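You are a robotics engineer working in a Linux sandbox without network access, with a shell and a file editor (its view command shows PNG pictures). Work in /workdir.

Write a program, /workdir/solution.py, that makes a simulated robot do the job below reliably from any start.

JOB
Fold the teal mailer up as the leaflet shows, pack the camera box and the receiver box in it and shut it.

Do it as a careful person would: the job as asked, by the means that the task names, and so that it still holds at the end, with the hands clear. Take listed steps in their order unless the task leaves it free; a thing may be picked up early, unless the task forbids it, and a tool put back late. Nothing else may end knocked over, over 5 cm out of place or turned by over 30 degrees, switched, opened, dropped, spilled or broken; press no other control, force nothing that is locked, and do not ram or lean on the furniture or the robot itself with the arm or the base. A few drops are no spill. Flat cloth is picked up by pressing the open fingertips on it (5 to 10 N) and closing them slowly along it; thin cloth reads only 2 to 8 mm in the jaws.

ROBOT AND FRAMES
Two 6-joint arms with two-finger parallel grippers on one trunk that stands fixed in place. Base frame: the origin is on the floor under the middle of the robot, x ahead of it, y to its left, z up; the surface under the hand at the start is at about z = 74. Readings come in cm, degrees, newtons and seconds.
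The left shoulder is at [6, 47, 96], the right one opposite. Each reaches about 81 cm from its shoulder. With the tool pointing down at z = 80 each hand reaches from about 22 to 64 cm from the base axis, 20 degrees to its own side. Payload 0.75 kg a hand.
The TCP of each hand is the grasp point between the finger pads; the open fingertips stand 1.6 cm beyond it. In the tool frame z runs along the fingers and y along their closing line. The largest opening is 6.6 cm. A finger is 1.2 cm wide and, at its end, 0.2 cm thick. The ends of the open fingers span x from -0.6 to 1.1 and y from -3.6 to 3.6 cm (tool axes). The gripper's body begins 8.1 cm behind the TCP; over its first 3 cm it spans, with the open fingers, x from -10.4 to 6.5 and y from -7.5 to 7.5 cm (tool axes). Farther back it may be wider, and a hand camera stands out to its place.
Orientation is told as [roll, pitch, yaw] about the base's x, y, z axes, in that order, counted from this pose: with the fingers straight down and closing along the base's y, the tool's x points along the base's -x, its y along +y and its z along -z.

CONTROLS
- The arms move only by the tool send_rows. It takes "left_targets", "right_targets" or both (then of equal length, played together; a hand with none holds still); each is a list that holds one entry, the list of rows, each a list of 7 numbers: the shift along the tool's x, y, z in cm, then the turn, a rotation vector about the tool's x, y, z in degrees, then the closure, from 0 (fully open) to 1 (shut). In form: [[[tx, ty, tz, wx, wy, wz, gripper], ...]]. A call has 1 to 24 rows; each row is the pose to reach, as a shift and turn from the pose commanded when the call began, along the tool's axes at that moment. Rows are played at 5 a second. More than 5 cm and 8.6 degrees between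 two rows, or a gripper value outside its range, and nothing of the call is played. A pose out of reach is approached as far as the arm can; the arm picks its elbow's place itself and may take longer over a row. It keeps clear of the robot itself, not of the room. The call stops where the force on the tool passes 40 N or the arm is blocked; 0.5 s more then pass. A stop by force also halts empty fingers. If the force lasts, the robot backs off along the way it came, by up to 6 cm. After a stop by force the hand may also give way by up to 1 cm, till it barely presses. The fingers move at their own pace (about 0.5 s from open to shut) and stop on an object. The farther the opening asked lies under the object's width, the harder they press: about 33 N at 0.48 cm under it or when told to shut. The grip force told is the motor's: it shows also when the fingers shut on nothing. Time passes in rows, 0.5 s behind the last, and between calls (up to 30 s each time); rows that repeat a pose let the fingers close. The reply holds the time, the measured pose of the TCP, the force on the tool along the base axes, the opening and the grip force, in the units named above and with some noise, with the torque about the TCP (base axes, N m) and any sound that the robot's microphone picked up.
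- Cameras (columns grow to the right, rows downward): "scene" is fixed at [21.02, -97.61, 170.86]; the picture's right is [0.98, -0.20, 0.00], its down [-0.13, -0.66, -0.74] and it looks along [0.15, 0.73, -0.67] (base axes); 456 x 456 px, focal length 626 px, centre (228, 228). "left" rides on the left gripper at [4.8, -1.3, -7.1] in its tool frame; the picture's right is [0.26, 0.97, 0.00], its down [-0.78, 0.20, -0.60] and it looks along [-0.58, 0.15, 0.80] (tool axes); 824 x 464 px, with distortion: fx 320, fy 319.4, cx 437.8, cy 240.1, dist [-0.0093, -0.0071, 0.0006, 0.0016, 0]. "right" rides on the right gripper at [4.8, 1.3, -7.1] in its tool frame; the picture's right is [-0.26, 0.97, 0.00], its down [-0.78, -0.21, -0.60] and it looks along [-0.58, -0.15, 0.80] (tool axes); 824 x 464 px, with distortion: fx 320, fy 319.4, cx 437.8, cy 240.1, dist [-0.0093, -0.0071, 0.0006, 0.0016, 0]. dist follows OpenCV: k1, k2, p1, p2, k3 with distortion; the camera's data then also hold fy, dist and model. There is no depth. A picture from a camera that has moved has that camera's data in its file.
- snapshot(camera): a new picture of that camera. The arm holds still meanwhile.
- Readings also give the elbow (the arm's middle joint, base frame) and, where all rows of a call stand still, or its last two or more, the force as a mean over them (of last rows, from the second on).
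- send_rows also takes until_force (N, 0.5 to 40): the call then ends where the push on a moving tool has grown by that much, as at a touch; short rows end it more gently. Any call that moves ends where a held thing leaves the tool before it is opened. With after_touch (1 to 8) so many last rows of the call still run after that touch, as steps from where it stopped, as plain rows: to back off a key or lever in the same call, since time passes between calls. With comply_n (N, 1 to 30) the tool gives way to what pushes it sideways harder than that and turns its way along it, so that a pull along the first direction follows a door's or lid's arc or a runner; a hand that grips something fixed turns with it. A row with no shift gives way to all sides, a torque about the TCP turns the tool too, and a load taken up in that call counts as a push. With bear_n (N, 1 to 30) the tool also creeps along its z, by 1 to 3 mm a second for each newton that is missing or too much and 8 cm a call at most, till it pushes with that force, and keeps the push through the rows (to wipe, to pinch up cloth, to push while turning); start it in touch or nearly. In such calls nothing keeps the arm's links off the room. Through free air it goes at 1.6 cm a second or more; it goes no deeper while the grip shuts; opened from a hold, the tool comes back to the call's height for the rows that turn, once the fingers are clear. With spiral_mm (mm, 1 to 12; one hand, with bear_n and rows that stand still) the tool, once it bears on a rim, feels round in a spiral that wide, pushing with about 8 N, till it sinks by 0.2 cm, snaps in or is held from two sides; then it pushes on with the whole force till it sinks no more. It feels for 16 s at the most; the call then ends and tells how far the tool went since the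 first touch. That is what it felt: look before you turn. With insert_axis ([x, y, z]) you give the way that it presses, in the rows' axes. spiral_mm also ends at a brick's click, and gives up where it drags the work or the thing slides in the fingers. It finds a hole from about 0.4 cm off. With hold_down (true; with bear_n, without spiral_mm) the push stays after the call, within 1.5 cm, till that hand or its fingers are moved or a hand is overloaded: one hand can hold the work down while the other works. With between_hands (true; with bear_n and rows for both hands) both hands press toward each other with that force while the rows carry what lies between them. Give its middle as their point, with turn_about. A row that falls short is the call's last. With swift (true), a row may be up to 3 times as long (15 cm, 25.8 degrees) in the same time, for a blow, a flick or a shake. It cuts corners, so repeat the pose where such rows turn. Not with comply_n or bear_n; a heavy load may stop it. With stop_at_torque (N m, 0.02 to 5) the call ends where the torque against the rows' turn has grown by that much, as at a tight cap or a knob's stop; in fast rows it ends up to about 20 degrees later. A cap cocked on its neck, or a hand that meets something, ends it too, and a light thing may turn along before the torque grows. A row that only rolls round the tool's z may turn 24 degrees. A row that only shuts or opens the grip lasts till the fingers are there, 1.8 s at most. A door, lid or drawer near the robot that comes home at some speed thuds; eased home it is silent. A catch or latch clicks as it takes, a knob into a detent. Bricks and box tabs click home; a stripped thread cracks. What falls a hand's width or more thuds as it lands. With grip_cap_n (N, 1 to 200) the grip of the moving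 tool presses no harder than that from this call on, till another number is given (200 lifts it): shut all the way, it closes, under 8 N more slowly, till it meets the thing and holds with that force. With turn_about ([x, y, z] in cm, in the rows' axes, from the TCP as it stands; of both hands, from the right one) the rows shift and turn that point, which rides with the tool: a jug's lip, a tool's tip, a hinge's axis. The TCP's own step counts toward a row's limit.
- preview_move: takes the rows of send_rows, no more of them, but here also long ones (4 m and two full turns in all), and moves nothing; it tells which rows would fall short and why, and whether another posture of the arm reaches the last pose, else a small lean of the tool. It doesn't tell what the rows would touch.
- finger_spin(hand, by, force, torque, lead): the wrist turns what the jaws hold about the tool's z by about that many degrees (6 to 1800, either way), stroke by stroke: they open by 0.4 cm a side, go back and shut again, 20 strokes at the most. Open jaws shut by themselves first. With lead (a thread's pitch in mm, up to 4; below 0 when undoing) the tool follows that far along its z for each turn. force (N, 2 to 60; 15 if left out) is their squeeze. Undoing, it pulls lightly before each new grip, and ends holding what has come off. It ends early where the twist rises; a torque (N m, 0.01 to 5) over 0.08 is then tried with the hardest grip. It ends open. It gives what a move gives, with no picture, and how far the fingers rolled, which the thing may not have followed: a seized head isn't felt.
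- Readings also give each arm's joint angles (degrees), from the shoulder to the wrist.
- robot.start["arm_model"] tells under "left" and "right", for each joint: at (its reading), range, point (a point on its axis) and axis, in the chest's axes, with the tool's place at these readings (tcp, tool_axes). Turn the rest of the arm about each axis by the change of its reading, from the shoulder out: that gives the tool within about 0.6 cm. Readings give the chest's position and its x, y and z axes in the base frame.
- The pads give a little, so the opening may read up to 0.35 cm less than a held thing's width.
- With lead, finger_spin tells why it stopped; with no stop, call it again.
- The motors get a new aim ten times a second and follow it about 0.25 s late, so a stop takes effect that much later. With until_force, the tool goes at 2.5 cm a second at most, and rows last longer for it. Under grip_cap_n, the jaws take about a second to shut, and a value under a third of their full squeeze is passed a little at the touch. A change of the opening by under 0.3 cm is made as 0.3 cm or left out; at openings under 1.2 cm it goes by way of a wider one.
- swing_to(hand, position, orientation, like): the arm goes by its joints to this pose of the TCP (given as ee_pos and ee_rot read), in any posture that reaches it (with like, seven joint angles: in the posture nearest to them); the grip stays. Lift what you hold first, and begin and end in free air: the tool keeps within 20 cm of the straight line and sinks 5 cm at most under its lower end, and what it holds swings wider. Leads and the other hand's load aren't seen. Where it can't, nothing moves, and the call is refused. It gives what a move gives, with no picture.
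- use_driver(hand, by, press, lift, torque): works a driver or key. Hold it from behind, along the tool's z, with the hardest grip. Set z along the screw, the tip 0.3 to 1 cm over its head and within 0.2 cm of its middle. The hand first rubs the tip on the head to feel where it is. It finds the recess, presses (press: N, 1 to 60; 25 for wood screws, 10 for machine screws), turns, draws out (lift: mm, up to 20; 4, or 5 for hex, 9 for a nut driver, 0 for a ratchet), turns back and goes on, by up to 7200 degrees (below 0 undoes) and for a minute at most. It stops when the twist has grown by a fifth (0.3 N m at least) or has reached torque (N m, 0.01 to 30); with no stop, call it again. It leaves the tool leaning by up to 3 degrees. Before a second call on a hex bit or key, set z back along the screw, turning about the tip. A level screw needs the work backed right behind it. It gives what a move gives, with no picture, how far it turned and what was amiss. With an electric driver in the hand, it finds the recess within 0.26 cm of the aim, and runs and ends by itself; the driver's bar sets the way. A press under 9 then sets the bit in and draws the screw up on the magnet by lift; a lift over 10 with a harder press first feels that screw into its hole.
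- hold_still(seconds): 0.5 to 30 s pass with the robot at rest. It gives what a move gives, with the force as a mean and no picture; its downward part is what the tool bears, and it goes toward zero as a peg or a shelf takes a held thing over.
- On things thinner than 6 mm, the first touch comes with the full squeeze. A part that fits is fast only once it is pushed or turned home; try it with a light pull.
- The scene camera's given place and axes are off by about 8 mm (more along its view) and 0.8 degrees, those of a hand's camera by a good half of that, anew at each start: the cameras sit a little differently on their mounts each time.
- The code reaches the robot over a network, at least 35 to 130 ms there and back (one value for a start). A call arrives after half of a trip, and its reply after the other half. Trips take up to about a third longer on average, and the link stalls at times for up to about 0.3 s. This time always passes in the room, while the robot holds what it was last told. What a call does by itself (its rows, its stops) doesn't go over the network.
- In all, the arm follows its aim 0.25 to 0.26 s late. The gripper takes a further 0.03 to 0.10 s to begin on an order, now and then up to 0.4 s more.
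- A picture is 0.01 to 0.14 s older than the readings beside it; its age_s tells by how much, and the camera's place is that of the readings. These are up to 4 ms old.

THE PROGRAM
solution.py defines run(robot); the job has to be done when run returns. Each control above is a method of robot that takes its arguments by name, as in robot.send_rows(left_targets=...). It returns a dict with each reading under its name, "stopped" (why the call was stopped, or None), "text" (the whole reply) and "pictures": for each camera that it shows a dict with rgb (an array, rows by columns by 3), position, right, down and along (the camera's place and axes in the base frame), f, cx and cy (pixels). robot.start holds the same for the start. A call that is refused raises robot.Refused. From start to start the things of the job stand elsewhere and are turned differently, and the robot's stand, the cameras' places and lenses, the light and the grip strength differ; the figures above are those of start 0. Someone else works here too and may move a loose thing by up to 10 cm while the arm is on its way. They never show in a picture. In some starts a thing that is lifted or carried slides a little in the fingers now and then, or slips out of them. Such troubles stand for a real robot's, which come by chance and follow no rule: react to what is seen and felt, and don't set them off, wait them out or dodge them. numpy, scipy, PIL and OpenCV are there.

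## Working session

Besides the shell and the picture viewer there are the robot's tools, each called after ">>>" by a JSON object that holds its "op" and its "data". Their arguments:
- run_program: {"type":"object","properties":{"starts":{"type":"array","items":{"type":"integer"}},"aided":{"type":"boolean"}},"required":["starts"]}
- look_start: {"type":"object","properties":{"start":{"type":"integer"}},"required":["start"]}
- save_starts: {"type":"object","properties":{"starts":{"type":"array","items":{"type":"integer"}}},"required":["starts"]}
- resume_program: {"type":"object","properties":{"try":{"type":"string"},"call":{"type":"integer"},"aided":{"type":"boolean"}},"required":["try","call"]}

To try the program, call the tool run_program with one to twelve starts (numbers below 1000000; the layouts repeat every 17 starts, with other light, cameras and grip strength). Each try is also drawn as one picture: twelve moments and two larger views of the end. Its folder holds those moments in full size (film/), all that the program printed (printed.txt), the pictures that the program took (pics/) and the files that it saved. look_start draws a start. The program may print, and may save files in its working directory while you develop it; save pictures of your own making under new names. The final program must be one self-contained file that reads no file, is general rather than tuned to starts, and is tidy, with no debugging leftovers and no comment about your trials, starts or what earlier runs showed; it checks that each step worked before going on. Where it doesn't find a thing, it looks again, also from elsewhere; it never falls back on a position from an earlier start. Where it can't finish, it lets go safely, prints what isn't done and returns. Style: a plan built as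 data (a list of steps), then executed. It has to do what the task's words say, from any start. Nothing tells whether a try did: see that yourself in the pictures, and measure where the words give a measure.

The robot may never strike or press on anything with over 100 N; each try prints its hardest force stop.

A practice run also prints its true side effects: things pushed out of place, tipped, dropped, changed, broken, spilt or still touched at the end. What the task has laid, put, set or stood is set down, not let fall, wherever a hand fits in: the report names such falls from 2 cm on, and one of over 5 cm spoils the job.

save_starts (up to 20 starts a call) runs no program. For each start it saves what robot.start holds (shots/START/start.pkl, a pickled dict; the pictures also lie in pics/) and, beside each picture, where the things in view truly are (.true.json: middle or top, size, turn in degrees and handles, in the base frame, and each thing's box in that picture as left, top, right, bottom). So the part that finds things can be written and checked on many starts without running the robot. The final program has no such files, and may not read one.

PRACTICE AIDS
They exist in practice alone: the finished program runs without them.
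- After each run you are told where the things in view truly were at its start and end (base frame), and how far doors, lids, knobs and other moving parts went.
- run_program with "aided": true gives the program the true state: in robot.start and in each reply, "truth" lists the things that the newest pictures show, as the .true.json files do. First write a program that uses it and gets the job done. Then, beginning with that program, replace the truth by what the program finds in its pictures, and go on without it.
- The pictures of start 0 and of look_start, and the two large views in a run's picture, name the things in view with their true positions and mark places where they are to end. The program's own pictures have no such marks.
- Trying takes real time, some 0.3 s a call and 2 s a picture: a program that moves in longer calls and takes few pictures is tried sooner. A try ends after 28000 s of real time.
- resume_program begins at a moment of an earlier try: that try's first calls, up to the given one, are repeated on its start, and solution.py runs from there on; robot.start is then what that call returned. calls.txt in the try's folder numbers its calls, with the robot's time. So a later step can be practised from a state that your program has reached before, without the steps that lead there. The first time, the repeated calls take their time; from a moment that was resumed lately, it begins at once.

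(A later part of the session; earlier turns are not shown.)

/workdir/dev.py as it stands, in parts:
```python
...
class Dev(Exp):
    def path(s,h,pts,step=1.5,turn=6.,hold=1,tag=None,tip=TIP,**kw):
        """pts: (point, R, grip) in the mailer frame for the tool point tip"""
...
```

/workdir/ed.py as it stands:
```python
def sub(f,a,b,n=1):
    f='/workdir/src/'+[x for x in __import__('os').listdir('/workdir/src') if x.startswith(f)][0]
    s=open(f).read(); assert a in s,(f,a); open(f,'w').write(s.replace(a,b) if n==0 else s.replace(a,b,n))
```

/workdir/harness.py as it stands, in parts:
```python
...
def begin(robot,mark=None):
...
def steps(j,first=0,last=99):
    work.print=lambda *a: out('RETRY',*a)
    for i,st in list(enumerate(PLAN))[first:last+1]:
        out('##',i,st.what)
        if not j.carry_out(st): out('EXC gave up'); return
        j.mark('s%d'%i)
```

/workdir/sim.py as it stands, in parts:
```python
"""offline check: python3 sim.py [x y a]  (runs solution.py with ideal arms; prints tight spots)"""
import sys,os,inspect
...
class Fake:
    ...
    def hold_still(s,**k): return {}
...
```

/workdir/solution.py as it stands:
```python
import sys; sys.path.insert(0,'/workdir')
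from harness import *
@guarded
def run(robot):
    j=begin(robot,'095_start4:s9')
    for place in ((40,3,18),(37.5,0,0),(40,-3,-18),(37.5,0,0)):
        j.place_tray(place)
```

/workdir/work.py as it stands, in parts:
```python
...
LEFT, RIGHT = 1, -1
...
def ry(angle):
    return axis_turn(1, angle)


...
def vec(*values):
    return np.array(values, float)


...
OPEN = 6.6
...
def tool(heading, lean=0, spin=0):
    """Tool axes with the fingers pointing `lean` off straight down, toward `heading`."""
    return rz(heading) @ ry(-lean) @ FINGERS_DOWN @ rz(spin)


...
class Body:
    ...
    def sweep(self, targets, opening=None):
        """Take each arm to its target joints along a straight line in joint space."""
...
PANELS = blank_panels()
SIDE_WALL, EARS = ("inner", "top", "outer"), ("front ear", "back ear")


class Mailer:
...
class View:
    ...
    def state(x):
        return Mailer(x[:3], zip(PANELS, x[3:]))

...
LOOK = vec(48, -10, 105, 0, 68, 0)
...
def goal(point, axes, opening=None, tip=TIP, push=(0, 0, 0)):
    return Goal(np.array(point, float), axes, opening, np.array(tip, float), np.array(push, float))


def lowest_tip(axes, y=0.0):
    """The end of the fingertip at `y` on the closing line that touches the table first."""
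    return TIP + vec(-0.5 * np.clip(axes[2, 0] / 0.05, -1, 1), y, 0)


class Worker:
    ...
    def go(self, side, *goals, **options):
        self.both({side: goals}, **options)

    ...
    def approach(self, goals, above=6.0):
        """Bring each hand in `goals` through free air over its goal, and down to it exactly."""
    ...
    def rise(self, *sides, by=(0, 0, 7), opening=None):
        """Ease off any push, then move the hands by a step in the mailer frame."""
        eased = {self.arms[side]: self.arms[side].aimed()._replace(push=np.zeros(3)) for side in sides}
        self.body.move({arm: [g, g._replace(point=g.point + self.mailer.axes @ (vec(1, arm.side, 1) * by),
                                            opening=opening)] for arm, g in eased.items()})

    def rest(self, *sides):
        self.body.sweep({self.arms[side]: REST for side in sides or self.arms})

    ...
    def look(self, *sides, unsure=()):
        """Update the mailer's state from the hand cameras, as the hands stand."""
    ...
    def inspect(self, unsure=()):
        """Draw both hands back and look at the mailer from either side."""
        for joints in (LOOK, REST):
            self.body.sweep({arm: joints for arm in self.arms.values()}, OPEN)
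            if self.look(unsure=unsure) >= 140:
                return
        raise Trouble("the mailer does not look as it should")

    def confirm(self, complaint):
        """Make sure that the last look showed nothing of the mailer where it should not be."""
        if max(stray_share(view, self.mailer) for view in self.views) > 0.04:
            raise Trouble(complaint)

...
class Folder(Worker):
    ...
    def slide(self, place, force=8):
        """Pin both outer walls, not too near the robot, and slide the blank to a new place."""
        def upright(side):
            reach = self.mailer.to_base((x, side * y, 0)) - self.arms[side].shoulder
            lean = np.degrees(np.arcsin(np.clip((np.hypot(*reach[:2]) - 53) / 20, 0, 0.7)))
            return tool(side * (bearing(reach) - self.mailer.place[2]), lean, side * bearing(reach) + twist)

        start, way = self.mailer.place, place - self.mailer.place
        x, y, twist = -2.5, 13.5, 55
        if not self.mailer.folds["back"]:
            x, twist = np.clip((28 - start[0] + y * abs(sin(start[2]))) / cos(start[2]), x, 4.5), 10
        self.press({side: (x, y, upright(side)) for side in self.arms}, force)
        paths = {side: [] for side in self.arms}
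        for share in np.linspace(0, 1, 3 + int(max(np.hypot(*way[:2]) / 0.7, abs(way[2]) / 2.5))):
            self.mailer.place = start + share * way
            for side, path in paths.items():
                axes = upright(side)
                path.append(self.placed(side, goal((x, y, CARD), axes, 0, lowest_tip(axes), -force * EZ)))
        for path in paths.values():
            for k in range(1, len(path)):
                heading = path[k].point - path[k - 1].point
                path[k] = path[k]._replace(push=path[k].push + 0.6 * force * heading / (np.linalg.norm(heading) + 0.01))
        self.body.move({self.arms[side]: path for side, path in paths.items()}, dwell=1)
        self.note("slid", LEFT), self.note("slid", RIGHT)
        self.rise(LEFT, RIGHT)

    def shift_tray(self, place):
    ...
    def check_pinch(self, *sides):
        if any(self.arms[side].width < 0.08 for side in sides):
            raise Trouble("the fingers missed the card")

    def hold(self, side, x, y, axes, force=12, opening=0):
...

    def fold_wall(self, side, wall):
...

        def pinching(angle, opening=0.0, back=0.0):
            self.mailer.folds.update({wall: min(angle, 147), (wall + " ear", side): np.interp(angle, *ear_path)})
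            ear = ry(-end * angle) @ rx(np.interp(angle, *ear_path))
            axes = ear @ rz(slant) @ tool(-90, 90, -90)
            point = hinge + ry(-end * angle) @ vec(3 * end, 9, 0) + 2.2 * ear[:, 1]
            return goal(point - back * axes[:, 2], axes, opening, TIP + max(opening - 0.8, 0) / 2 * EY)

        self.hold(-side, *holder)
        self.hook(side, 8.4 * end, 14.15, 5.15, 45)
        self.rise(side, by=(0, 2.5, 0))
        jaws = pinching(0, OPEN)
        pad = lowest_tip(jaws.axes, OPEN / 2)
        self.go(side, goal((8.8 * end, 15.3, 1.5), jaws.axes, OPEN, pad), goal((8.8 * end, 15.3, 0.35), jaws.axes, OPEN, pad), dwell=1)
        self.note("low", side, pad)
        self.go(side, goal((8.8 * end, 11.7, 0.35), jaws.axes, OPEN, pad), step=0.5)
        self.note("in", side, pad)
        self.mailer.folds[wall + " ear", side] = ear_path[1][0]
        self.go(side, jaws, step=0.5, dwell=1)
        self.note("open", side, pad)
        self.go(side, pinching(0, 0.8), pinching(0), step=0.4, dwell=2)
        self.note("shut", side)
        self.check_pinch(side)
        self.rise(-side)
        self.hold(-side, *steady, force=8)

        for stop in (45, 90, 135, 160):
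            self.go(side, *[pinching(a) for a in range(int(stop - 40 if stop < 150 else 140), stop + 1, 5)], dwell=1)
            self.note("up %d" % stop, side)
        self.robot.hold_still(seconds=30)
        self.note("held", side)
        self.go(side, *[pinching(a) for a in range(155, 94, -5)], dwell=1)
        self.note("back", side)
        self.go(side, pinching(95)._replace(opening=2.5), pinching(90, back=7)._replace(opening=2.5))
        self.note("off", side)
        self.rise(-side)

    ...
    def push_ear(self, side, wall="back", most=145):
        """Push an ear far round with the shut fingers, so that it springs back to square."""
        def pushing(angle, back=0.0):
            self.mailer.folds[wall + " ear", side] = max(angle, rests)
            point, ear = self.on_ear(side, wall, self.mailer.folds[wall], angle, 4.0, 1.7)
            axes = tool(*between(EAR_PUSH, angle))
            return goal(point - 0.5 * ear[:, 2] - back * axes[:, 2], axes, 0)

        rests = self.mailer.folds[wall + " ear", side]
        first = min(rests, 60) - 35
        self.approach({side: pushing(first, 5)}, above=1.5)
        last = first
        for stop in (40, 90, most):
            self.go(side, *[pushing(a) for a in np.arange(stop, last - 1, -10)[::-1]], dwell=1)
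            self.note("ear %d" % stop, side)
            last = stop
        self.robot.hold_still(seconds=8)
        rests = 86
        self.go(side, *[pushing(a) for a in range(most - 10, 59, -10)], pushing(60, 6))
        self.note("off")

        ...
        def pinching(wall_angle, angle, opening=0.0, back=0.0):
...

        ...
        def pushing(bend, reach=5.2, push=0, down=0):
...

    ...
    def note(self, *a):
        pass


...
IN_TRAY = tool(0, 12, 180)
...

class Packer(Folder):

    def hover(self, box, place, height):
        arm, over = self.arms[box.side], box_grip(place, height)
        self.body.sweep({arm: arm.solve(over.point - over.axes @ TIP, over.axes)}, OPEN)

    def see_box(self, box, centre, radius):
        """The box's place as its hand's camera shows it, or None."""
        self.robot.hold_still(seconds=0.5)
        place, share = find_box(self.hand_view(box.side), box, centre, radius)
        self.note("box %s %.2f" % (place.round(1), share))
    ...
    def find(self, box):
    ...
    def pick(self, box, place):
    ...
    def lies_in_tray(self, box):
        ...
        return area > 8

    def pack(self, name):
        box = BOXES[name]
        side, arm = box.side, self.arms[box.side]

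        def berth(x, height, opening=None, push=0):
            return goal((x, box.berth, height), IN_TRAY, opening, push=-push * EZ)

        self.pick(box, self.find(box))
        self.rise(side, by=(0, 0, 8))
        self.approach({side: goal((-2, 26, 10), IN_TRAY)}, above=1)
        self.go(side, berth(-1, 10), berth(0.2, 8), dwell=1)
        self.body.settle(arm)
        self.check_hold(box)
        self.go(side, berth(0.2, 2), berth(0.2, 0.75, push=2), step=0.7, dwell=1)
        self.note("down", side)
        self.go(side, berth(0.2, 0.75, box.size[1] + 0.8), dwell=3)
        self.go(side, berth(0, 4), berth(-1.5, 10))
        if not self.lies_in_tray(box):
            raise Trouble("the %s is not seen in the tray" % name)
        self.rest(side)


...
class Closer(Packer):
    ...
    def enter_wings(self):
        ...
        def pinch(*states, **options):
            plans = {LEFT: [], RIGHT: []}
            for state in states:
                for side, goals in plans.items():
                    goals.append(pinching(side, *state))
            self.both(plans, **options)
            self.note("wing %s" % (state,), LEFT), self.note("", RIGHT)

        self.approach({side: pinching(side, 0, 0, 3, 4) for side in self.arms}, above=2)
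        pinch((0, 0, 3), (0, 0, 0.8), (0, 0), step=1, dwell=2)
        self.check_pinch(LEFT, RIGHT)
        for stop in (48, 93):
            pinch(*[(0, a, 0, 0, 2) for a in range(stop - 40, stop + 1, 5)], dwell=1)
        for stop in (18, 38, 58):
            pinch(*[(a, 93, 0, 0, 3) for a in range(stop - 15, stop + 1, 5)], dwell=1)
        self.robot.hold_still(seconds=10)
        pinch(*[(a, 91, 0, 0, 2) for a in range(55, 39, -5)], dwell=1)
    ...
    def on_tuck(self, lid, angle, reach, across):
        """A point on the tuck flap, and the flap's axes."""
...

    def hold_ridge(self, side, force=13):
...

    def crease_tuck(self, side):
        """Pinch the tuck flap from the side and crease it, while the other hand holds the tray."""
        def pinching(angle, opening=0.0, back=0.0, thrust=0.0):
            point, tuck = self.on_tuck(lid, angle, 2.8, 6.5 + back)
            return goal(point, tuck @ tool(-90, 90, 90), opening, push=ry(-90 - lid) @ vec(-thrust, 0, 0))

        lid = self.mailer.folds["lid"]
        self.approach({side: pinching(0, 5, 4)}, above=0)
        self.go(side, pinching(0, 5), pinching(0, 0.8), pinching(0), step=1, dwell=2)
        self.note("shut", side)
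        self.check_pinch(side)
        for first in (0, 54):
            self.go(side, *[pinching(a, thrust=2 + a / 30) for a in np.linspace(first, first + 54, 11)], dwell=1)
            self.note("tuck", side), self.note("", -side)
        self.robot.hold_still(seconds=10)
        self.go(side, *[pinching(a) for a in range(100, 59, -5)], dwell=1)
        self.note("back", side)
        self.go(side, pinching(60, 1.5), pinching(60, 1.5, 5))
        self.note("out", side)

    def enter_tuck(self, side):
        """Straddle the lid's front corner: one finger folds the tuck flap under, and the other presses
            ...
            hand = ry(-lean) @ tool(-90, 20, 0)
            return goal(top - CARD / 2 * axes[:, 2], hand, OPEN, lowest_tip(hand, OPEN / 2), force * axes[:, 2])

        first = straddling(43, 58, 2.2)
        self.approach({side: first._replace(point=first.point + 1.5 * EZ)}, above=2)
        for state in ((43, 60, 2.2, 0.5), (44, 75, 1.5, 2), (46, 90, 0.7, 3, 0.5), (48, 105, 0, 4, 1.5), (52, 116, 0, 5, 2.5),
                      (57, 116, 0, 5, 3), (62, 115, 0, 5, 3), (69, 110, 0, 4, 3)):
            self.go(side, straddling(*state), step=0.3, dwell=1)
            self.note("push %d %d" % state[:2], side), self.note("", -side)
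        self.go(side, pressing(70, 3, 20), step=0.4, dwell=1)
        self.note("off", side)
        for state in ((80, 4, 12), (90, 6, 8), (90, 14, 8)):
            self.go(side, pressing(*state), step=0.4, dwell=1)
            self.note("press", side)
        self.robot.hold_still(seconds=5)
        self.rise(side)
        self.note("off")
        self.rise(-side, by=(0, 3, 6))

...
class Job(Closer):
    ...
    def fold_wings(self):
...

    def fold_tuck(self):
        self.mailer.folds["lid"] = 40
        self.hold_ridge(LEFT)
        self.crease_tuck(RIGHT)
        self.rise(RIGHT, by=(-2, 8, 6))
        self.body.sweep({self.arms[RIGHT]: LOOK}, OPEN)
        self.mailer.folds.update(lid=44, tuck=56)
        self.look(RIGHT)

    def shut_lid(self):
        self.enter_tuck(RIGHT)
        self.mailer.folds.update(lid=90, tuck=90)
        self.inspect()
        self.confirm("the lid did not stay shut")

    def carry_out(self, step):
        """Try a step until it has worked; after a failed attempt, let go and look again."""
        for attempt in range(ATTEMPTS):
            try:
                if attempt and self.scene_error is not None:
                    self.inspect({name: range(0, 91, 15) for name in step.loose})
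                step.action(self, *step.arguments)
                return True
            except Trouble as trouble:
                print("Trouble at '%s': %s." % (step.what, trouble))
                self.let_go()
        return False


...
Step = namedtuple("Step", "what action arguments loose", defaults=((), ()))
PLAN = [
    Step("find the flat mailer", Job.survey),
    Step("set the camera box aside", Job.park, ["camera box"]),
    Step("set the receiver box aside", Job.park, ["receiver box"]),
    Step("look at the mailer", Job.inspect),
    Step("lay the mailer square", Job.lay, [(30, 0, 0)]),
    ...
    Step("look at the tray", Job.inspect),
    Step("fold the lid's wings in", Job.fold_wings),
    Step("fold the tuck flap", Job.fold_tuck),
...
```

```bash
cd /workdir && python3 - <<'EOF'
from ed import sub
sub('e','''        jaws = pinching(0, OPEN)
        pad = lowest_tip(jaws.axes, OPEN / 2)
        self.go(side, goal((8.8 * end, 15.3, 1.5), jaws.axes, OPEN, pad), goal((8.8 * end, 15.3, 0.35), jaws.axes, OPEN, pad), dwell=1)
        self.note("low", side, pad)
        self.go(side, goal((8.8 * end, 11.7, 0.35), jaws.axes, OPEN, pad), step=0.5)
        self.note("in", side, pad)
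        self.mailer.folds[wall + " ear", side] = ear_path[1][0]
        self.go(side, jaws, step=0.5, dwell=1)
        self.note("open", side, pad)
''','''        self.go(side, scooping(15.3, 1.5), scooping(15.3, 0.55), dwell=1)
        self.note("low", side, scooping(0, 0).tip)
        self.go(side, scooping(13.8, 0.6), scooping(11.9, 0.9), step=0.5)
        self.note("in", side, scooping(0, 0).tip)
        self.go(side, pinching(0, OPEN), step=0.5, dwell=1)
''')
sub('e','''        self.hold(-side, *holder)
''','''        def scooping(y, z):
            axes = pinching(0).axes
            return goal((8.8 * end, y, z), axes, OPEN, lowest_tip(axes, OPEN / 2))

        self.hold(-side, *holder)
''')
sub('e','''        self.hold(-side, *steady, force=8)

        for stop in (45, 90, 135, 160):
            self.go(side, *[pinching(a) for a in range(int(stop - 40 if stop < 150 else 140), stop + 1, 5)], dwell=1)
            self.note("up %d" % stop, side)
''','''        self.hold(-side, *steady, force=8)
        self.go(side, *[pinching(a) for a in range(5, 161, 5)], dwell=1)
''')
sub('e','''        last = first
        for stop in (40, 90, most):
            self.go(side, *[pushing(a) for a in np.arange(stop, last - 1, -10)[::-1]], dwell=1)
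            self.note("ear %d" % stop, side)
            last = stop
''','''        self.go(side, *[pushing(a) for a in np.arange(most, first - 1, -10)[::-1]], dwell=1)
        self.note("ear", side)
''')
sub('e','''        self.note("slid", LEFT), self.note("slid", RIGHT)
''','''        self.note("slid", LEFT)
        self.note("slid", RIGHT)
''')
sub('f','''        self.pick(box, self.find(box))
        self.rise(side, by=(0, 0, 8))
        self.approach({side: goal((-2, 26, 10), IN_TRAY)}, above=1)
        self.go(side, berth(-1, 10), berth(0.2, 8), dwell=1)
''','''        if name in self.carried and self.lies_in_tray(box):
            return self.rest(side)
        self.pick(box, self.find(box))
        self.carried += (name,)
        self.rise(side, by=(0, 0, 3))
        self.approach({side: goal((-2, 26, 5), IN_TRAY)}, above=0.5)
        self.go(side, goal((-1, 18, 5), IN_TRAY), goal((-1, 14, 9), IN_TRAY), berth(-1, 9), berth(0.2, 7.5), dwell=1)
''')
sub('f','''class Packer(Folder):
''','''class Packer(Folder):
    carried = ()
''')
sub('g','''            self.note("wing %s" % (state,), LEFT), self.note("", RIGHT)

        self.approach({side: pinching(side, 0, 0, 3, 4) for side in self.arms}, above=2)
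        pinch((0, 0, 3), (0, 0, 0.8), (0, 0), step=1, dwell=2)
        self.check_pinch(LEFT, RIGHT)
        for stop in (48, 93):
            pinch(*[(0, a, 0, 0, 2) for a in range(stop - 40, stop + 1, 5)], dwell=1)
        for stop in (18, 38, 58):
            pinch(*[(a, 93, 0, 0, 3) for a in range(stop - 15, stop + 1, 5)], dwell=1)
''','''            self.note("wing %s" % (np.round(state),), LEFT)
            self.note("", RIGHT)

        folds = self.mailer.folds
        found = folds["lid"], (folds["wing", LEFT] + folds["wing", RIGHT]) / 2
        self.approach({side: pinching(side, *found, 3, 4) for side in self.arms}, above=2)
        pinch((*found, 3), (*found, 0.8), found, step=1, dwell=2)
        self.check_pinch(LEFT, RIGHT)
        pinch(*[(*state, 0, 0, 2) for state in np.linspace(found, (0, 93), 20)[1:]], dwell=2)
        pinch(*[(a, 93, 0, 0, 3) for a in range(3, 59, 3)], dwell=1)
''')
sub('g','''        def pinching(angle, opening=0.0, back=0.0, thrust=0.0):
            point, tuck = self.on_tuck(lid, angle, 2.8, 6.5 + back)
            return goal(point, tuck @ tool(-90, 90, 90), opening, push=ry(-90 - lid) @ vec(-thrust, 0, 0))

        lid = self.mailer.folds["lid"]
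        self.approach({side: pinching(0, 5, 4)}, above=0)
        self.go(side, pinching(0, 5), pinching(0, 0.8), pinching(0), step=1, dwell=2)
        self.note("shut", side)
        self.check_pinch(side)
        for first in (0, 54):
            self.go(side, *[pinching(a, thrust=2 + a / 30) for a in np.linspace(first, first + 54, 11)], dwell=1)
            self.note("tuck", side), self.note("", -side)
        self.robot.hold_still(seconds=10)
        self.go(side, *[pinching(a) for a in range(100, 59, -5)], dwell=1)
        self.note("back", side)
        self.go(side, pinching(60, 1.5), pinching(60, 1.5, 5))
''','''        def pinching(lid, angle, opening=0.0, back=0.0, thrust=0.0):
            point, tuck = self.on_tuck(lid, angle, 2.8, 6.5 + back)
            return goal(point, tuck @ tool(-90, 90, 90), opening, push=ry(-90 - lid) @ vec(-thrust, 0, 0))

        found = self.mailer.folds["lid"], self.mailer.folds["tuck"]
        self.approach({side: pinching(*found, 5, 4)}, above=0)
        self.go(side, pinching(*found, 5), pinching(*found, 0.8), pinching(*found), step=1, dwell=2)
        self.note("shut", side)
        self.check_pinch(side)
        self.go(side, *[pinching(lid, a, thrust=2 + a / 30) for lid, a in np.linspace(found, (40, 108), 22)], dwell=1)
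        self.note("tuck", side)
        self.note("", -side)
        self.robot.hold_still(seconds=10)
        self.go(side, *[pinching(40, a) for a in range(100, 59, -5)], dwell=1)
        self.note("back", side)
        self.go(side, pinching(40, 60, 1.5), pinching(40, 60, 1.5, 5))
''')
sub('g','''            self.note("push %d %d" % state[:2], side), self.note("", -side)
''','''            self.note("push %d %d" % state[:2], side)
            self.note("", -side)
''')
s=open('src/h_plan.py').read()
a=s.index('    def fold_tuck(self):'); b=s.index('    def carry_out')
s=s[:a]+'''    def shut_lid(self):
        if self.mailer.folds["lid"] < 30:
            self.fold_wings()
        self.hold_ridge(LEFT)
        self.crease_tuck(RIGHT)
        self.rise(RIGHT, by=(-2, 8, 6))
        self.body.sweep({self.arms[RIGHT]: LOOK}, OPEN)
        self.mailer.folds.update(lid=44, tuck=56)
        self.look(RIGHT)
        self.enter_tuck(RIGHT)
        self.mailer.folds.update(lid=90, tuck=90)
        self.inspect()
        self.confirm("the lid did not stay shut")

'''+s[b:]
a=s.index('    Step("fold the lid\'s wings in"')
s=s[:a]+'''    Step("fold the lid's wings in", Job.fold_wings, [], LID_FLAPS),
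    Step("fold the tuck flap in and shut the lid", Job.shut_lid, [], LID_FLAPS),
]


def run(robot):
    job = Job(robot)
    for index, step in enumerate(PLAN):
        if not job.carry_out(step):
            print("Not done: %s." % "; ".join(left.what for left in PLAN[index:]))
            return
    print("The mailer is folded, packed and shut.")
'''
open('src/h_plan.py','w').write(s)
sub('b','SIDE_WALL, EARS = ("inner", "top", "outer"), ("front ear", "back ear")\n','SIDE_WALL, EARS = ("inner", "top", "outer"), ("front ear", "back ear")\nLID_FLAPS = ("lid", "tuck", ("wing", LEFT), ("wing", RIGHT))\n')
open('build.py','w').write('''import glob,re,sys
src=''.join(open(f).read() for f in sorted(glob.glob('/workdir/src/*.py')))
open('/workdir/work.py','w').write(src)
fin=src.replace('\\n    def note(self, *a):\\n        pass\\n','')
fin=re.sub(r'(?m)^ *self\\.note\\(.*\\n','',fin)
assert 'note' not in fin
open('/workdir/final.py','w').write(fin)
compile(fin,'final','exec')
''')
open('solution.py','w').write('''import sys; sys.path.insert(0,'/workdir')
from harness import *
@guarded
def run(robot):
    j=begin(robot); steps(j)
''')
EOF
python3 build.py; python3 sim.py | grep -E 'fold_wall|pack|pinch|tuck|shift|calls|Err' | cut -c1-200
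```

```text
fold_wall:913 raise_wall:1334 carry_out:1395 {l finger-LBe: 0.3, l table: 1.3, l finger-LFe: 0.5, l cam-Lw: 1.0}
fold_wall:916 raise_wall:1334 carry_out:1395 {l finger-LBe: 0.3, l table: 1.3}
fold_wall:903 raise_wall:1334 carry_out:1395 {l jump: 24.1}
fold_wall:918 raise_wall:1334 carry_out:1395 {l table: 1.3}
pinch:1231 enter_wings:1238 fold_wings:1371 {r finger-Rw: 0.1}
pinch:1231 enter_wings:1240 fold_wings:1371 {r finger-Rw: 0.2, hands rail/rail: 1.3}
pinch:1231 enter_wings:1241 fold_wings:1371 {hands rail/rail: 1.3}
pinch:1231 enter_wings:1243 fold_wings:1371 {hands rail/rail: 1.6}
pinch:1231 enter_wings:1244 fold_wings:1371 {hands rail/rail: 1.7}
pinch:1231 enter_wings:1245 fold_wings:1371 {hands rail/rail: 1.7}
crease_tuck:1269 shut_lid:1379 carry_out:1395 {r SWtip-T: 2.0}
enter_tuck:1302 shut_lid:1384 carry_out:1395 {r finger-Lid: 0.4, r finger-T: 0.4}
calls 313 rows 3262
```

>>> {"op": "run_program", "data": {"starts": [17,18,19,20,21,23,25,26,27,28,29,31], "aided": true}}

```text
start 17: the program ran to its end; ended at 1075 s after 534 calls; force stops 0; side effects: none; picture: runs/103_start17/film.png
truly, at the start (base frame, cm): teal mailer middle [32.1, -4.9, 74.1], turned -106.0 degrees; camera box middle [30.8, 27.0, 75.0], turned -41.0 degrees; teal mailer inside top [32.5, -5.0, 74.3], turned -106.0 degrees; receiver box middle [35.9, -34.8, 74.9], turned 179.0 degrees; teal mailer right lid wing middle [46.0, -19.8, 74.1], turned to 0.0 degrees (shut 90.0, open 0.0); teal mailer right back ear middle [37.3, -18.3, 74.1], turned to 0.0 degrees (shut 90.0, open 0.0); teal mailer left wall top middle [36.6, 10.5, 74.1], turned to 0.0 degrees (shut 90.0, open 0.0); teal mailer left inner wall middle [37.5, 13.8, 74.1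], turned to 0.0 degrees (shut 90.0, open 0.0); teal mailer left outer wall middle [35.6, 7.1, 74.1], turned to -0.0 degrees (shut 90.0, open 0.0); teal mailer left front ear middle [27.0, 8.6, 74.1], turned to -0.0 degrees (shut 90.0, open 0.0); teal mailer right inner wall middle [26.7, -23.5, 74.1], turned to 0.0 degrees (shut 90.0, open 0.0); teal mailer right wall top middle [27.7, -20.2, 74.1], turned to 0.0 degrees (shut 90.0, open 0.0); teal mailer right outer wall middle [28.6, -16.9, 74.1], turned to -0.0 degrees (shut 90.0, open 0.0); teal mailer left back ear middle [43.7, 3.8, 74.1], turned to 0.0 degrees (shut 90.0, open 0.0); teal mailer lid middle [48.9, -9.7, 74.1], turned to -0.0 degrees (shut 90.0, open 0.0); teal mailer back wall middle [40.6, -7.3, 74.1], turned to -0.0 degrees (shut 90.0, open 0.0)
truly, at the end (base frame, cm): teal mailer right wall top middle [40.9, -9.2, 80.4], turned to 93.0 degrees (shut 90.0, open 0.0); teal mailer left wall top middle [40.5, 8.8, 80.5], turned to 90.1 degrees (shut 90.0, open 0.0); teal mailer right lid wing middle [41.0, -8.4, 77.9], turned to 89.0 degrees (shut 90.0, open 0.0); teal mailer right outer wall middle [40.9, -9.6, 77.3], turned to 89.6 degrees (shut 90.0, open 0.0); teal mailer right inner wall middle [40.9, -8.8, 77.3], turned to 86.4 degrees (shut 90.0, open 0.0); teal mailer left lid wing middle [40.6, 8.0, 77.9], turned to 88.7 degrees (shut 90.0, open 0.0); teal mailer left outer wall middle [40.5, 9.1, 77.3], turned to 89.6 degrees (shut 90.0, open 0.0); teal mailer left inner wall middle [40.5, 8.4, 77.4], turned to 89.5 degrees (shut 90.0, open 0.0); teal mailer lid middle [40.8, -0.2, 80.2], turned to 91.5 degrees (shut 90.0, open 0.0); teal mailer front wall middle [35.0, -0.3, 77.3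], turned to 89.2 degrees (shut 90.0, open 0.0); teal mailer tuck flap middle [35.3, -0.3, 77.2], turned to 88.1 degrees (shut 90.0, open 0.0); teal mailer back wall middle [46.3, -0.1, 77.3], turned to 90.9 degrees (shut 90.0, open 0.0)
truly, parts that move: teal mailer right lid wing turns from 90 (shut) to 0 (open) degrees: 0 at the start, -1 to 90.9 on the way, 89 at the end; teal mailer right back ear turns from 90 (shut) to 0 (open) degrees: 0 at the start, -11.9 to 142.3 on the way, 89.5 at the end; teal mailer left wall top turns from 90 (shut) to 0 (open) degrees: 0 at the start, -0.6 to 91.3 on the way, 90.1 at the end; teal mailer left inner wall turns from 90 (shut) to 0 (open) degrees: 0 at the start, 0 to 109.9 on the way, 89.5 at the end; teal mailer left outer wall turns from 90 (shut) to 0 (open) degrees: -0 at the start, -0.6 to 91.7 on the way, 89.6 at the end; teal mailer left front ear turns from 90 (shut) to 0 (open) degrees: -0 at the start, -47.7 to 141.8 on the way, 89.5 at the end; teal mailer right inner wall turns from 90 (shut) to 0 (open) degrees: 0 at the start, 0 to 110.1 on the way, 86.4 at the end; teal mailer right wall top turns from 90 (shut) to 0 (open) degrees: 0 at the start, -1.2 to 99.1 on the way, 93 at the end

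start 18: the program ran to its end; ended at 1038 s after 507 calls; force stops 0; side effects: none; picture: runs/103_start18/film.png
truly, at the start (base frame, cm): teal mailer middle [30.7, -8.3, 74.1], turned -118.0 degrees; camera box middle [30.4, 28.9, 75.0], turned -140.0 degrees; teal mailer inside top [31.0, -8.5, 74.3], turned -118.0 degrees; receiver box middle [34.0, -37.2, 74.9], turned 47.0 degrees; teal mailer right lid wing middle [41.3, -25.7, 74.1], turned to 0.0 degrees (shut 90.0, open 0.0); teal mailer right back ear middle [33.1, -22.5, 74.1], turned to 0.0 degrees (shut 90.0, open 0.0); teal mailer tuck flap middle [53.5, -20.2, 74.1], turned to -0.0 degrees (shut 90.0, open 0.0); teal mailer lid middle [46.2, -16.4, 74.1], turned to -0.0 degrees (shut 90.0, open 0.0); teal mailer left front ear middle [28.3, 5.9, 74.1], turned to -0.0 degrees (shut 90.0, open 0.0); teal mailer back wall middle [38.5, -12.4, 74.1], turned to -0.0 degrees (shut 90.0, open 0.0); teal mailer left outer wall middle [36.5, 2.8, 74.1], turned to -0.0 degrees (shut 90.0, open 0.0); teal mailer front wall middle [22.9, -4.2, 74.1], turned to 0.0 degrees (shut 90.0, open 0.0); teal mailer left wall top middle [38.1, 5.9, 74.1], turned to 0.0 degrees (shut 90.0, open 0.0); teal mailer right wall top middle [23.3, -22.5, 74.1], turned to 0.0 degrees (shut 90.0, open 0.0); teal mailer right inner wall middle [21.7, -25.5, 74.1], turned to 0.0 degrees (shut 90.0, open 0.0); teal mailer right outer wall middle [24.9, -19.4, 74.1], turned to -0.0 degrees (shut 90.0, open 0.0)
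truly, at the end (base frame, cm): teal mailer right wall top middle [40.6, -9.3, 80.4], turned to 92.6 degrees (shut 90.0, open 0.0); teal mailer left wall top middle [39.9, 8.8, 80.4], turned to 91.7 degrees (shut 90.0, open 0.0); teal mailer right lid wing middle [40.6, -8.5, 77.9], turned to 89.0 degrees (shut 90.0, open 0.0); teal mailer right outer wall middle [40.6, -9.6, 77.3], turned to 89.6 degrees (shut 90.0, open 0.0); teal mailer right inner wall middle [40.5, -8.9, 77.3], turned to 86.7 degrees (shut 90.0, open 0.0); teal mailer left lid wing middle [40.0, 8.0, 77.9], turned to 88.8 degrees (shut 90.0, open 0.0); teal mailer left outer wall middle [39.9, 9.1, 77.3], turned to 89.6 degrees (shut 90.0, open 0.0); teal mailer left inner wall middle [39.9, 8.4, 77.3], turned to 87.8 degrees (shut 90.0, open 0.0); teal mailer lid middle [40.3, -0.3, 80.2], turned to 91.5 degrees (shut 90.0, open 0.0); teal mailer front wall middle [34.5, -0.5, 77.3], turned to 89.3 degrees (shut 90.0, open 0.0); teal mailer tuck flap middle [34.8, -0.5, 77.2], turned to 88.1 degrees (shut 90.0, open 0.0); teal mailer back wall middle [45.8, 0.0, 77.3], turned to 90.9 degrees (shut 90.0, open 0.0)
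truly, parts that move: teal mailer right lid wing turns from 90 (shut) to 0 (open) degrees: 0 at the start, 0 to 91.6 on the way, 89 at the end; teal mailer right back ear turns from 90 (shut) to 0 (open) degrees: 0 at the start, -9.6 to 142.2 on the way, 89.5 at the end; teal mailer tuck flap turns from 90 (shut) to 0 (open) degrees: -0 at the start, -0.6 to 116 on the way, 88.1 at the end; teal mailer lid turns from 90 (shut) to 0 (open) degrees: -0 at the start, -0.2 to 91.5 on the way, 91.5 at the end; teal mailer left front ear turns from 90 (shut) to 0 (open) degrees: -0 at the start, -45.3 to 142.1 on the way, 89.5 at the end; teal mailer back wall turns from 90 (shut) to 0 (open) degrees: -0 at the start, -0 to 140.7 on the way, 90.9 at the end; teal mailer left outer wall turns from 90 (shut) to 0 (open) degrees: -0 at the start, -0.5 to 90.9 on the way, 89.6 at the end; teal mailer front wall turns from 90 (shut) to 0 (open) degrees: 0 at the start, -0.1 to 149.5 on the way, 89.3 at the end

start 19: the program ran to its end; ended at 939 s after 470 calls; force stops 0; side effects: none; picture: runs/103_start19/film.png
truly, at the start (base frame, cm): teal mailer middle [29.5, -1.4, 74.1], turned -60.0 degrees; camera box middle [29.9, 28.6, 75.0], turned 31.0 degrees; teal mailer inside top [29.9, -1.2, 74.3], turned -60.0 degrees; receiver box middle [27.3, -28.2, 74.9], turned 94.0 degrees; teal mailer left back ear middle [31.3, 12.8, 74.1], turned to 0.0 degrees (shut 90.0, open 0.0); teal mailer left lid wing middle [39.5, 16.4, 74.1], turned to 0.0 degrees (shut 90.0, open 0.0); teal mailer left outer wall middle [23.3, 9.4, 74.1], turned to -0.0 degrees (shut 90.0, open 0.0); teal mailer back wall middle [37.2, 2.9, 74.1], turned to -0.0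 degrees (shut 90.0, open 0.0); teal mailer left wall top middle [21.6, 12.4, 74.1], turned to 0.0 degrees (shut 90.0, open 0.0); teal mailer right outer wall middle [35.7, -12.3, 74.1], turned to -0.0 degrees (shut 90.0, open 0.0); teal mailer right front ear middle [27.7, -15.7, 74.1], turned to -0.0 degrees (shut 90.0, open 0.0); teal mailer right wall top middle [37.4, -15.3, 74.1], turned to 0.0 degrees (shut 90.0, open 0.0); teal mailer left inner wall middle [19.9, 15.4, 74.1], turned to 0.0 degrees (shut 90.0, open 0.0); teal mailer right inner wall middle [39.1, -18.3, 74.1], turned to 0.0 degrees (shut 90.0, open 0.0); teal mailer lid middle [44.7, 7.2, 74.1], turned to -0.0 degrees (shut 90.0, open 0.0); teal mailer right back ear middle [42.7, -7.1, 74.1], turned to 0.0 degrees (shut 90.0, open 0.0)
truly, at the end (base frame, cm): teal mailer middle [36.3, -6.3, 74.1], turned -88.0 degrees; camera box middle [35.6, 43.5, 75.0], turned 2.0 degrees; teal mailer inside top [36.7, -6.3, 74.3], turned -88.0 degrees; receiver box middle [35.9, -42.8, 74.9], turned -179.0 degrees; teal mailer left lid wing middle [45.2, 4.5, 85.4], turned to 0.0 degrees (shut 90.0, open 0.0); teal mailer lid middle [45.6, -6.0, 85.4], turned to -0.1 degrees (shut 90.0, open 0.0); teal mailer left front ear middle [31.8, 3.3, 77.7], turned to 70.9 degrees (shut 90.0, open 0.0); teal mailer left inner wall middle [35.8, 7.8, 79.2], turned to 56.0 degrees (shut 90.0, open 0.0); teal mailer left back ear middle [40.2, 3.3, 77.8], turned to 79.1 degrees (shut 90.0, open 0.0); teal mailer tuck flap middle [48.2, -5.9, 93.2], turned to -0.0 degrees (shut 90.0, open 0.0); teal mailer front wall middle [29.9, -6.6, 77.2], turned to 75.4 degrees (shut 90.0, open 0.0); teal mailer left outer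 wall middle [35.8, 6.0, 75.0], turned to 16.0 degrees (shut 90.0, open 0.0); teal mailer back wall middle [42.9, -6.1, 77.2], turned to 72.0 degrees (shut 90.0, open 0.0); teal mailer left wall top middle [35.7, 9.2, 76.2], turned to 48.4 degrees (shut 90.0, open 0.0); teal mailer right front ear middle [32.7, -15.7, 77.7], turned to 84.9 degrees (shut 90.0, open 0.0); teal mailer right lid wing middle [46.0, -16.5, 85.4], turned to 0.1 degrees (shut 90.0, open 0.0)
truly, parts that move: teal mailer left back ear turns from 90 (shut) to 0 (open) degrees: 0 at the start, -76.2 to 141.9 on the way, 79.1 at the end; teal mailer left lid wing turns from 90 (shut) to 0 (open) degrees: 0 at the start, 0 to 0.1 on the way, 0 at the end; teal mailer left outer wall turns from 90 (shut) to 0 (open) degrees: -0 at the start, -1.2 to 90.4 on the way, 16 at the end; teal mailer back wall turns from 90 (shut) to 0 (open) degrees: -0 at the start, -0 to 142.2 on the way, 72 at the end; teal mailer left wall top turns from 90 (shut) to 0 (open) degrees: 0 at the start, -1.5 to 89.2 on the way, 48.4 at the end; teal mailer right outer wall turns from 90 (shut) to 0 (open) degrees: -0 at the start, -15 to 1.6 on the way, 0 at the end; teal mailer right front ear turns from 90 (shut) to 0 (open) degrees: -0 at the start, -39.8 to 144.3 on the way, 84.9 at the end; teal mailer right wall top turns from 90 (shut) to 0 (open) degrees: 0 at the start, -0.6 to 4.3 on the way, -0.2 at the end

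start 20: the program ran to its end; ended at 1122 s after 560 calls; force stops 0; side effects: none; picture: runs/103_start20/film.png
truly, at the start (base frame, cm): teal mailer middle [38.7, -10.4, 74.1], turned -121.0 degrees; camera box middle [36.7, 27.9, 75.0], turned -107.0 degrees; teal mailer inside top [39.0, -10.6, 74.3], turned -121.0 degrees; receiver box middle [42.5, -36.4, 74.9], turned 89.0 degrees; teal mailer left front ear middle [37.2, 3.9, 74.1], turned to -0.0 degrees (shut 90.0, open 0.0); teal mailer right outer wall middle [32.2, -21.1, 74.1], turned to -0.0 degrees (shut 90.0, open 0.0); teal mailer right wall top middle [30.4, -24.1, 74.1], turned to 0.0 degrees (shut 90.0, open 0.0); teal mailer right back ear middle [40.1, -24.7, 74.1], turned to 0.0 degrees (shut 90.0, open 0.0); teal mailer right inner wall middle [28.6, -27.0, 74.1], turned to 0.0 degrees (shut 90.0, open 0.0); teal mailer right front ear middle [25.3, -15.8, 74.1], turned to -0.0 degrees (shut 90.0, open 0.0); teal mailer left outer wall middle [45.1, 0.3, 74.1], turned to -0.0 degrees (shut 90.0, open 0.0); teal mailer left wall top middle [46.9, 3.3, 74.1], turned to 0.0 degrees (shut 90.0, open 0.0); teal mailer left inner wall middle [48.7, 6.2, 74.1], turned to 0.0 degrees (shut 90.0, open 0.0); teal mailer front wall middle [31.1, -5.9, 74.1], turned to 0.0 degrees (shut 90.0, open 0.0); teal mailer back wall middle [46.2, -15.0, 74.1], turned to -0.0 degrees (shut 90.0, open 0.0); teal mailer right lid wing middle [48.2, -28.4, 74.1], turned to 0.0 degrees (shut 90.0, open 0.0)
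truly, at the end (base frame, cm): teal mailer middle [40.6, -1.0, 74.1], turned -94.0 degrees; camera box middle [40.6, 2.1, 75.3], turned -4.0 degrees; teal mailer inside top [41.0, -1.1, 74.3], turned -94.0 degrees; receiver box middle [40.2, -4.3, 75.2], turned 176.0 degrees; teal mailer left lid wing middle [42.3, 7.4, 84.3], turned to 82.5 degrees (shut 90.0, open 0.0); teal mailer right lid wing middle [41.1, -9.6, 84.3], turned to 81.4 degrees (shut 90.0, open 0.0); teal mailer left wall top middle [41.2, 8.0, 80.4], turned to 93.0 degrees (shut 90.0, open 0.0); teal mailer right wall top middle [40.0, -10.1, 80.4], turned to 92.7 degrees (shut 90.0, open 0.0); teal mailer tuck flap middle [38.4, -0.9, 90.3], turned to 61.1 degrees (shut 90.0, open 0.0); teal mailer left outer wall middle [41.3, 8.3, 77.3], turned to 89.6 degrees (shut 90.0, open 0.0); teal mailer lid middle [43.7, -1.3, 85.3], turned to 27.0 degrees (shut 90.0, open 0.0); teal mailer left inner wall middle [41.2, 7.6, 77.3], turned to 86.4 degrees (shut 90.0, open 0.0); teal mailer left front ear middle [38.1, 8.2, 77.2], turned to 89.5 degrees (shut 90.0, open 0.0); teal mailer right outer wall middle [40.0, -10.4, 77.3], turned to 89.5 degrees (shut 90.0, open 0.0); teal mailer right inner wall middle [40.0, -9.7, 77.3], turned to 86.7 degrees (shut 90.0, open 0.0); teal mailer back wall middle [46.2, -1.4, 77.3], turned to 90.2 degrees (shut 90.0, open 0.0)
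truly, parts that move: teal mailer left front ear turns from 90 (shut) to 0 (open) degrees: -0 at the start, -47.6 to 141.2 on the way, 89.5 at the end; teal mailer right outer wall turns from 90 (shut) to 0 (open) degrees: -0 at the start, -14.2 to 90.4 on the way, 89.5 at the end; teal mailer right wall top turns from 90 (shut) to 0 (open) degrees: 0 at the start, -1.5 to 98.3 on the way, 92.7 at the end; teal mailer right back ear turns from 90 (shut) to 0 (open) degrees: 0 at the start, -13.3 to 144.7 on the way, 89.5 at the end; teal mailer right inner wall turns from 90 (shut) to 0 (open) degrees: 0 at the start, 0 to 106.4 on the way, 86.7 at the end; teal mailer right front ear turns from 90 (shut) to 0 (open) degrees: -0 at the start, -40.5 to 143.5 on the way, 89.5 at the end; teal mailer left outer wall turns from 90 (shut) to 0 (open) degrees: -0 at the start, -0.3 to 91 on the way, 89.6 at the end; teal mailer left wall top turns from 90 (shut) to 0 (open) degrees: 0 at the start, -1.2 to 94.7 on the way, 93 at the end

start 21: the program ran to its end; ended at 1053 s after 490 calls; force stops 0; side effects: none; picture: runs/103_start21/film.png
truly, at the start (base frame, cm): teal mailer middle [39.2, 18.1, 74.1], turned -53.0 degrees; camera box middle [36.1, 41.1, 75.0], turned 19.0 degrees; teal mailer inside top [39.6, 18.3, 74.3], turned -53.0 degrees; receiver box middle [38.5, -27.2, 74.9], turned 18.0 degrees; teal mailer right front ear middle [39.3, 3.7, 74.1], turned to -0.0 degrees (shut 90.0, open 0.0); teal mailer front wall middle [32.3, 12.7, 74.1], turned to 0.0 degrees (shut 90.0, open 0.0); teal mailer right outer wall middle [46.8, 8.1, 74.1], turned to -0.0 degrees (shut 90.0, open 0.0); teal mailer left outer wall middle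 [31.7, 28.0, 74.1], turned to -0.0 degrees (shut 90.0, open 0.0); teal mailer left wall top middle [29.5, 30.8, 74.1], turned to 0.0 degrees (shut 90.0, open 0.0); teal mailer right wall top middle [48.9, 5.3, 74.1], turned to 0.0 degrees (shut 90.0, open 0.0); teal mailer left front ear middle [25.4, 22.0, 74.1], turned to -0.0 degrees (shut 90.0, open 0.0); teal mailer left inner wall middle [27.5, 33.5, 74.1], turned to 0.0 degrees (shut 90.0, open 0.0); teal mailer left back ear middle [39.2, 32.5, 74.1], turned to 0.0 degrees (shut 90.0, open 0.0); teal mailer right inner wall middle [51.0, 2.6, 74.1], turned to 0.0 degrees (shut 90.0, open 0.0); teal mailer back wall middle [46.2, 23.4, 74.1], turned to -0.0 degrees (shut 90.0, open 0.0); teal mailer left lid wing middle [46.8, 37.0, 74.1], turned to 0.0 degrees (shut 90.0, open 0.0)
truly, at the end (base frame, cm): teal mailer right wall top middle [40.7, -9.8, 80.4], turned to 93.4 degrees (shut 90.0, open 0.0); teal mailer left wall top middle [39.8, 8.2, 80.4], turned to 90.6 degrees (shut 90.0, open 0.0); teal mailer right lid wing middle [40.8, -9.0, 77.9], turned to 89.0 degrees (shut 90.0, open 0.0); teal mailer right outer wall middle [40.7, -10.1, 77.3], turned to 89.6 degrees (shut 90.0, open 0.0); teal mailer left lid wing middle [40.0, 7.5, 77.9], turned to 88.8 degrees (shut 90.0, open 0.0); teal mailer left outer wall middle [39.8, 8.6, 77.3], turned to 89.6 degrees (shut 90.0, open 0.0); teal mailer right inner wall middle [40.7, -9.4, 77.3], turned to 85.9 degrees (shut 90.0, open 0.0); teal mailer left inner wall middle [39.8, 7.9, 77.3], turned to 89.0 degrees (shut 90.0, open 0.0); teal mailer lid middle [40.3, -0.8, 80.2], turned to 91.5 degrees (shut 90.0, open 0.0); teal mailer front wall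 middle [34.6, -1.1, 77.3], turned to 89.3 degrees (shut 90.0, open 0.0); teal mailer tuck flap middle [34.9, -1.0, 77.2], turned to 88.1 degrees (shut 90.0, open 0.0); teal mailer back wall middle [45.9, -0.5, 77.3], turned to 90.9 degrees (shut 90.0, open 0.0)
truly, parts that move: teal mailer right front ear turns from 90 (shut) to 0 (open) degrees: -0 at the start, -29.2 to 140.4 on the way, 89.5 at the end; teal mailer front wall turns from 90 (shut) to 0 (open) degrees: 0 at the start, -0.1 to 148.8 on the way, 89.3 at the end; teal mailer right outer wall turns from 90 (shut) to 0 (open) degrees: -0 at the start, -10.5 to 90.4 on the way, 89.6 at the end; teal mailer left outer wall turns from 90 (shut) to 0 (open) degrees: -0 at the start, -0.7 to 90.7 on the way, 89.6 at the end; teal mailer left wall top turns from 90 (shut) to 0 (open) degrees: 0 at the start, -1.7 to 91.9 on the way, 90.6 at the end; teal mailer right wall top turns from 90 (shut) to 0 (open) degrees: 0 at the start, -0.7 to 98.2 on the way, 93.4 at the end; teal mailer left front ear turns from 90 (shut) to 0 (open) degrees: -0 at the start, -44.6 to 143.2 on the way, 89.5 at the end; teal mailer left inner wall turns from 90 (shut) to 0 (open) degrees: 0 at the start, -0.1 to 110.1 on the way, 89 at the end

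start 23: the program ran to its end; ended at 1070 s after 524 calls; force stops 0; side effects: none; picture: runs/103_start23/film.png
truly, at the start (base frame, cm): teal mailer middle [33.6, 1.6, 74.1], turned -104.0 degrees; camera box middle [30.4, 32.8, 75.0], turned 107.0 degrees; teal mailer inside top [34.0, 1.5, 74.3], turned -104.0 degrees; receiver box middle [32.2, -37.0, 74.9], turned 0.0 degrees; teal mailer left outer wall middle [36.7, 13.7, 74.1], turned to -0.0 degrees (shut 90.0, open 0.0); teal mailer left front ear middle [28.0, 14.9, 74.1], turned to -0.0 degrees (shut 90.0, open 0.0); teal mailer left wall top middle [37.5, 17.1, 74.1], turned to 0.0 degrees (shut 90.0, open 0.0); teal mailer left inner wall middle [38.4, 20.4, 74.1], turned to 0.0 degrees (shut 90.0, open 0.0); teal mailer front wall middle [25.1, 3.7, 74.1], turned to 0.0 degrees (shut 90.0, open 0.0); teal mailer left back ear middle [44.8, 10.6, 74.1], turned to 0.0 degrees (shut 90.0, open 0.0); teal mailer right wall top middle [29.7, -13.9, 74.1], turned to 0.0 degrees (shut 90.0, open 0.0); teal mailer right outer wall middle [30.5, -10.5, 74.1], turned to -0.0 degrees (shut 90.0, open 0.0); teal mailer right inner wall middle [28.8, -17.2, 74.1], turned to 0.0 degrees (shut 90.0, open 0.0); teal mailer right back ear middle [39.2, -11.7, 74.1], turned to 0.0 degrees (shut 90.0, open 0.0); teal mailer back wall middle [42.1, -0.6, 74.1], turned to -0.0 degrees (shut 90.0, open 0.0); teal mailer right front ear middle [22.4, -7.4, 74.1], turned to -0.0 degrees (shut 90.0, open 0.0)
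truly, at the end (base frame, cm): teal mailer left wall top middle [40.3, 8.7, 80.4], turned to 93.2 degrees (shut 90.0, open 0.0); teal mailer right wall top middle [41.6, -9.3, 80.4], turned to 93.2 degrees (shut 90.0, open 0.0); teal mailer right lid wing middle [41.6, -8.5, 77.9], turned to 89.0 degrees (shut 90.0, open 0.0); teal mailer left lid wing middle [40.5, 7.9, 77.9], turned to 88.9 degrees (shut 90.0, open 0.0); teal mailer left outer wall middle [40.3, 9.0, 77.3], turned to 89.6 degrees (shut 90.0, open 0.0); teal mailer right outer wall middle [41.6, -9.6, 77.3], turned to 89.6 degrees (shut 90.0, open 0.0); teal mailer right inner wall middle [41.5, -8.9, 77.3], turned to 86.2 degrees (shut 90.0, open 0.0); teal mailer left inner wall middle [40.4, 8.3, 77.3], turned to 86.3 degrees (shut 90.0, open 0.0); teal mailer lid middle [41.0, -0.3, 80.2], turned to 91.5 degrees (shut 90.0, open 0.0); teal mailer front wall middle [35.3, -0.7, 77.3], turned to 89.3 degrees (shut 90.0, open 0.0); teal mailer tuck flap middle [35.6, -0.7, 77.2], turned to 88.1 degrees (shut 90.0, open 0.0); teal mailer back wall middle [46.5, 0.1, 77.3], turned to 90.9 degrees (shut 90.0, open 0.0)
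truly, parts that move: teal mailer left outer wall turns from 90 (shut) to 0 (open) degrees: -0 at the start, -0.5 to 91.9 on the way, 89.6 at the end; teal mailer left front ear turns from 90 (shut) to 0 (open) degrees: -0 at the start, -48 to 141.4 on the way, 89.5 at the end; teal mailer left wall top turns from 90 (shut) to 0 (open) degrees: 0 at the start, -1.6 to 94.7 on the way, 93.2 at the end; teal mailer left inner wall turns from 90 (shut) to 0 (open) degrees: 0 at the start, 0 to 109.7 on the way, 86.3 at the end; teal mailer front wall turns from 90 (shut) to 0 (open) degrees: 0 at the start, -0.2 to 150.8 on the way, 89.3 at the end; teal mailer left back ear turns from 90 (shut) to 0 (open) degrees: 0 at the start, -76.8 to 142.8 on the way, 89.5 at the end; teal mailer right wall top turns from 90 (shut) to 0 (open) degrees: 0 at the start, -0.5 to 98.5 on the way, 93.2 at the end; teal mailer right outer wall turns from 90 (shut) to 0 (open) degrees: -0 at the start, -15.2 to 90.4 on the way, 89.6 at the end

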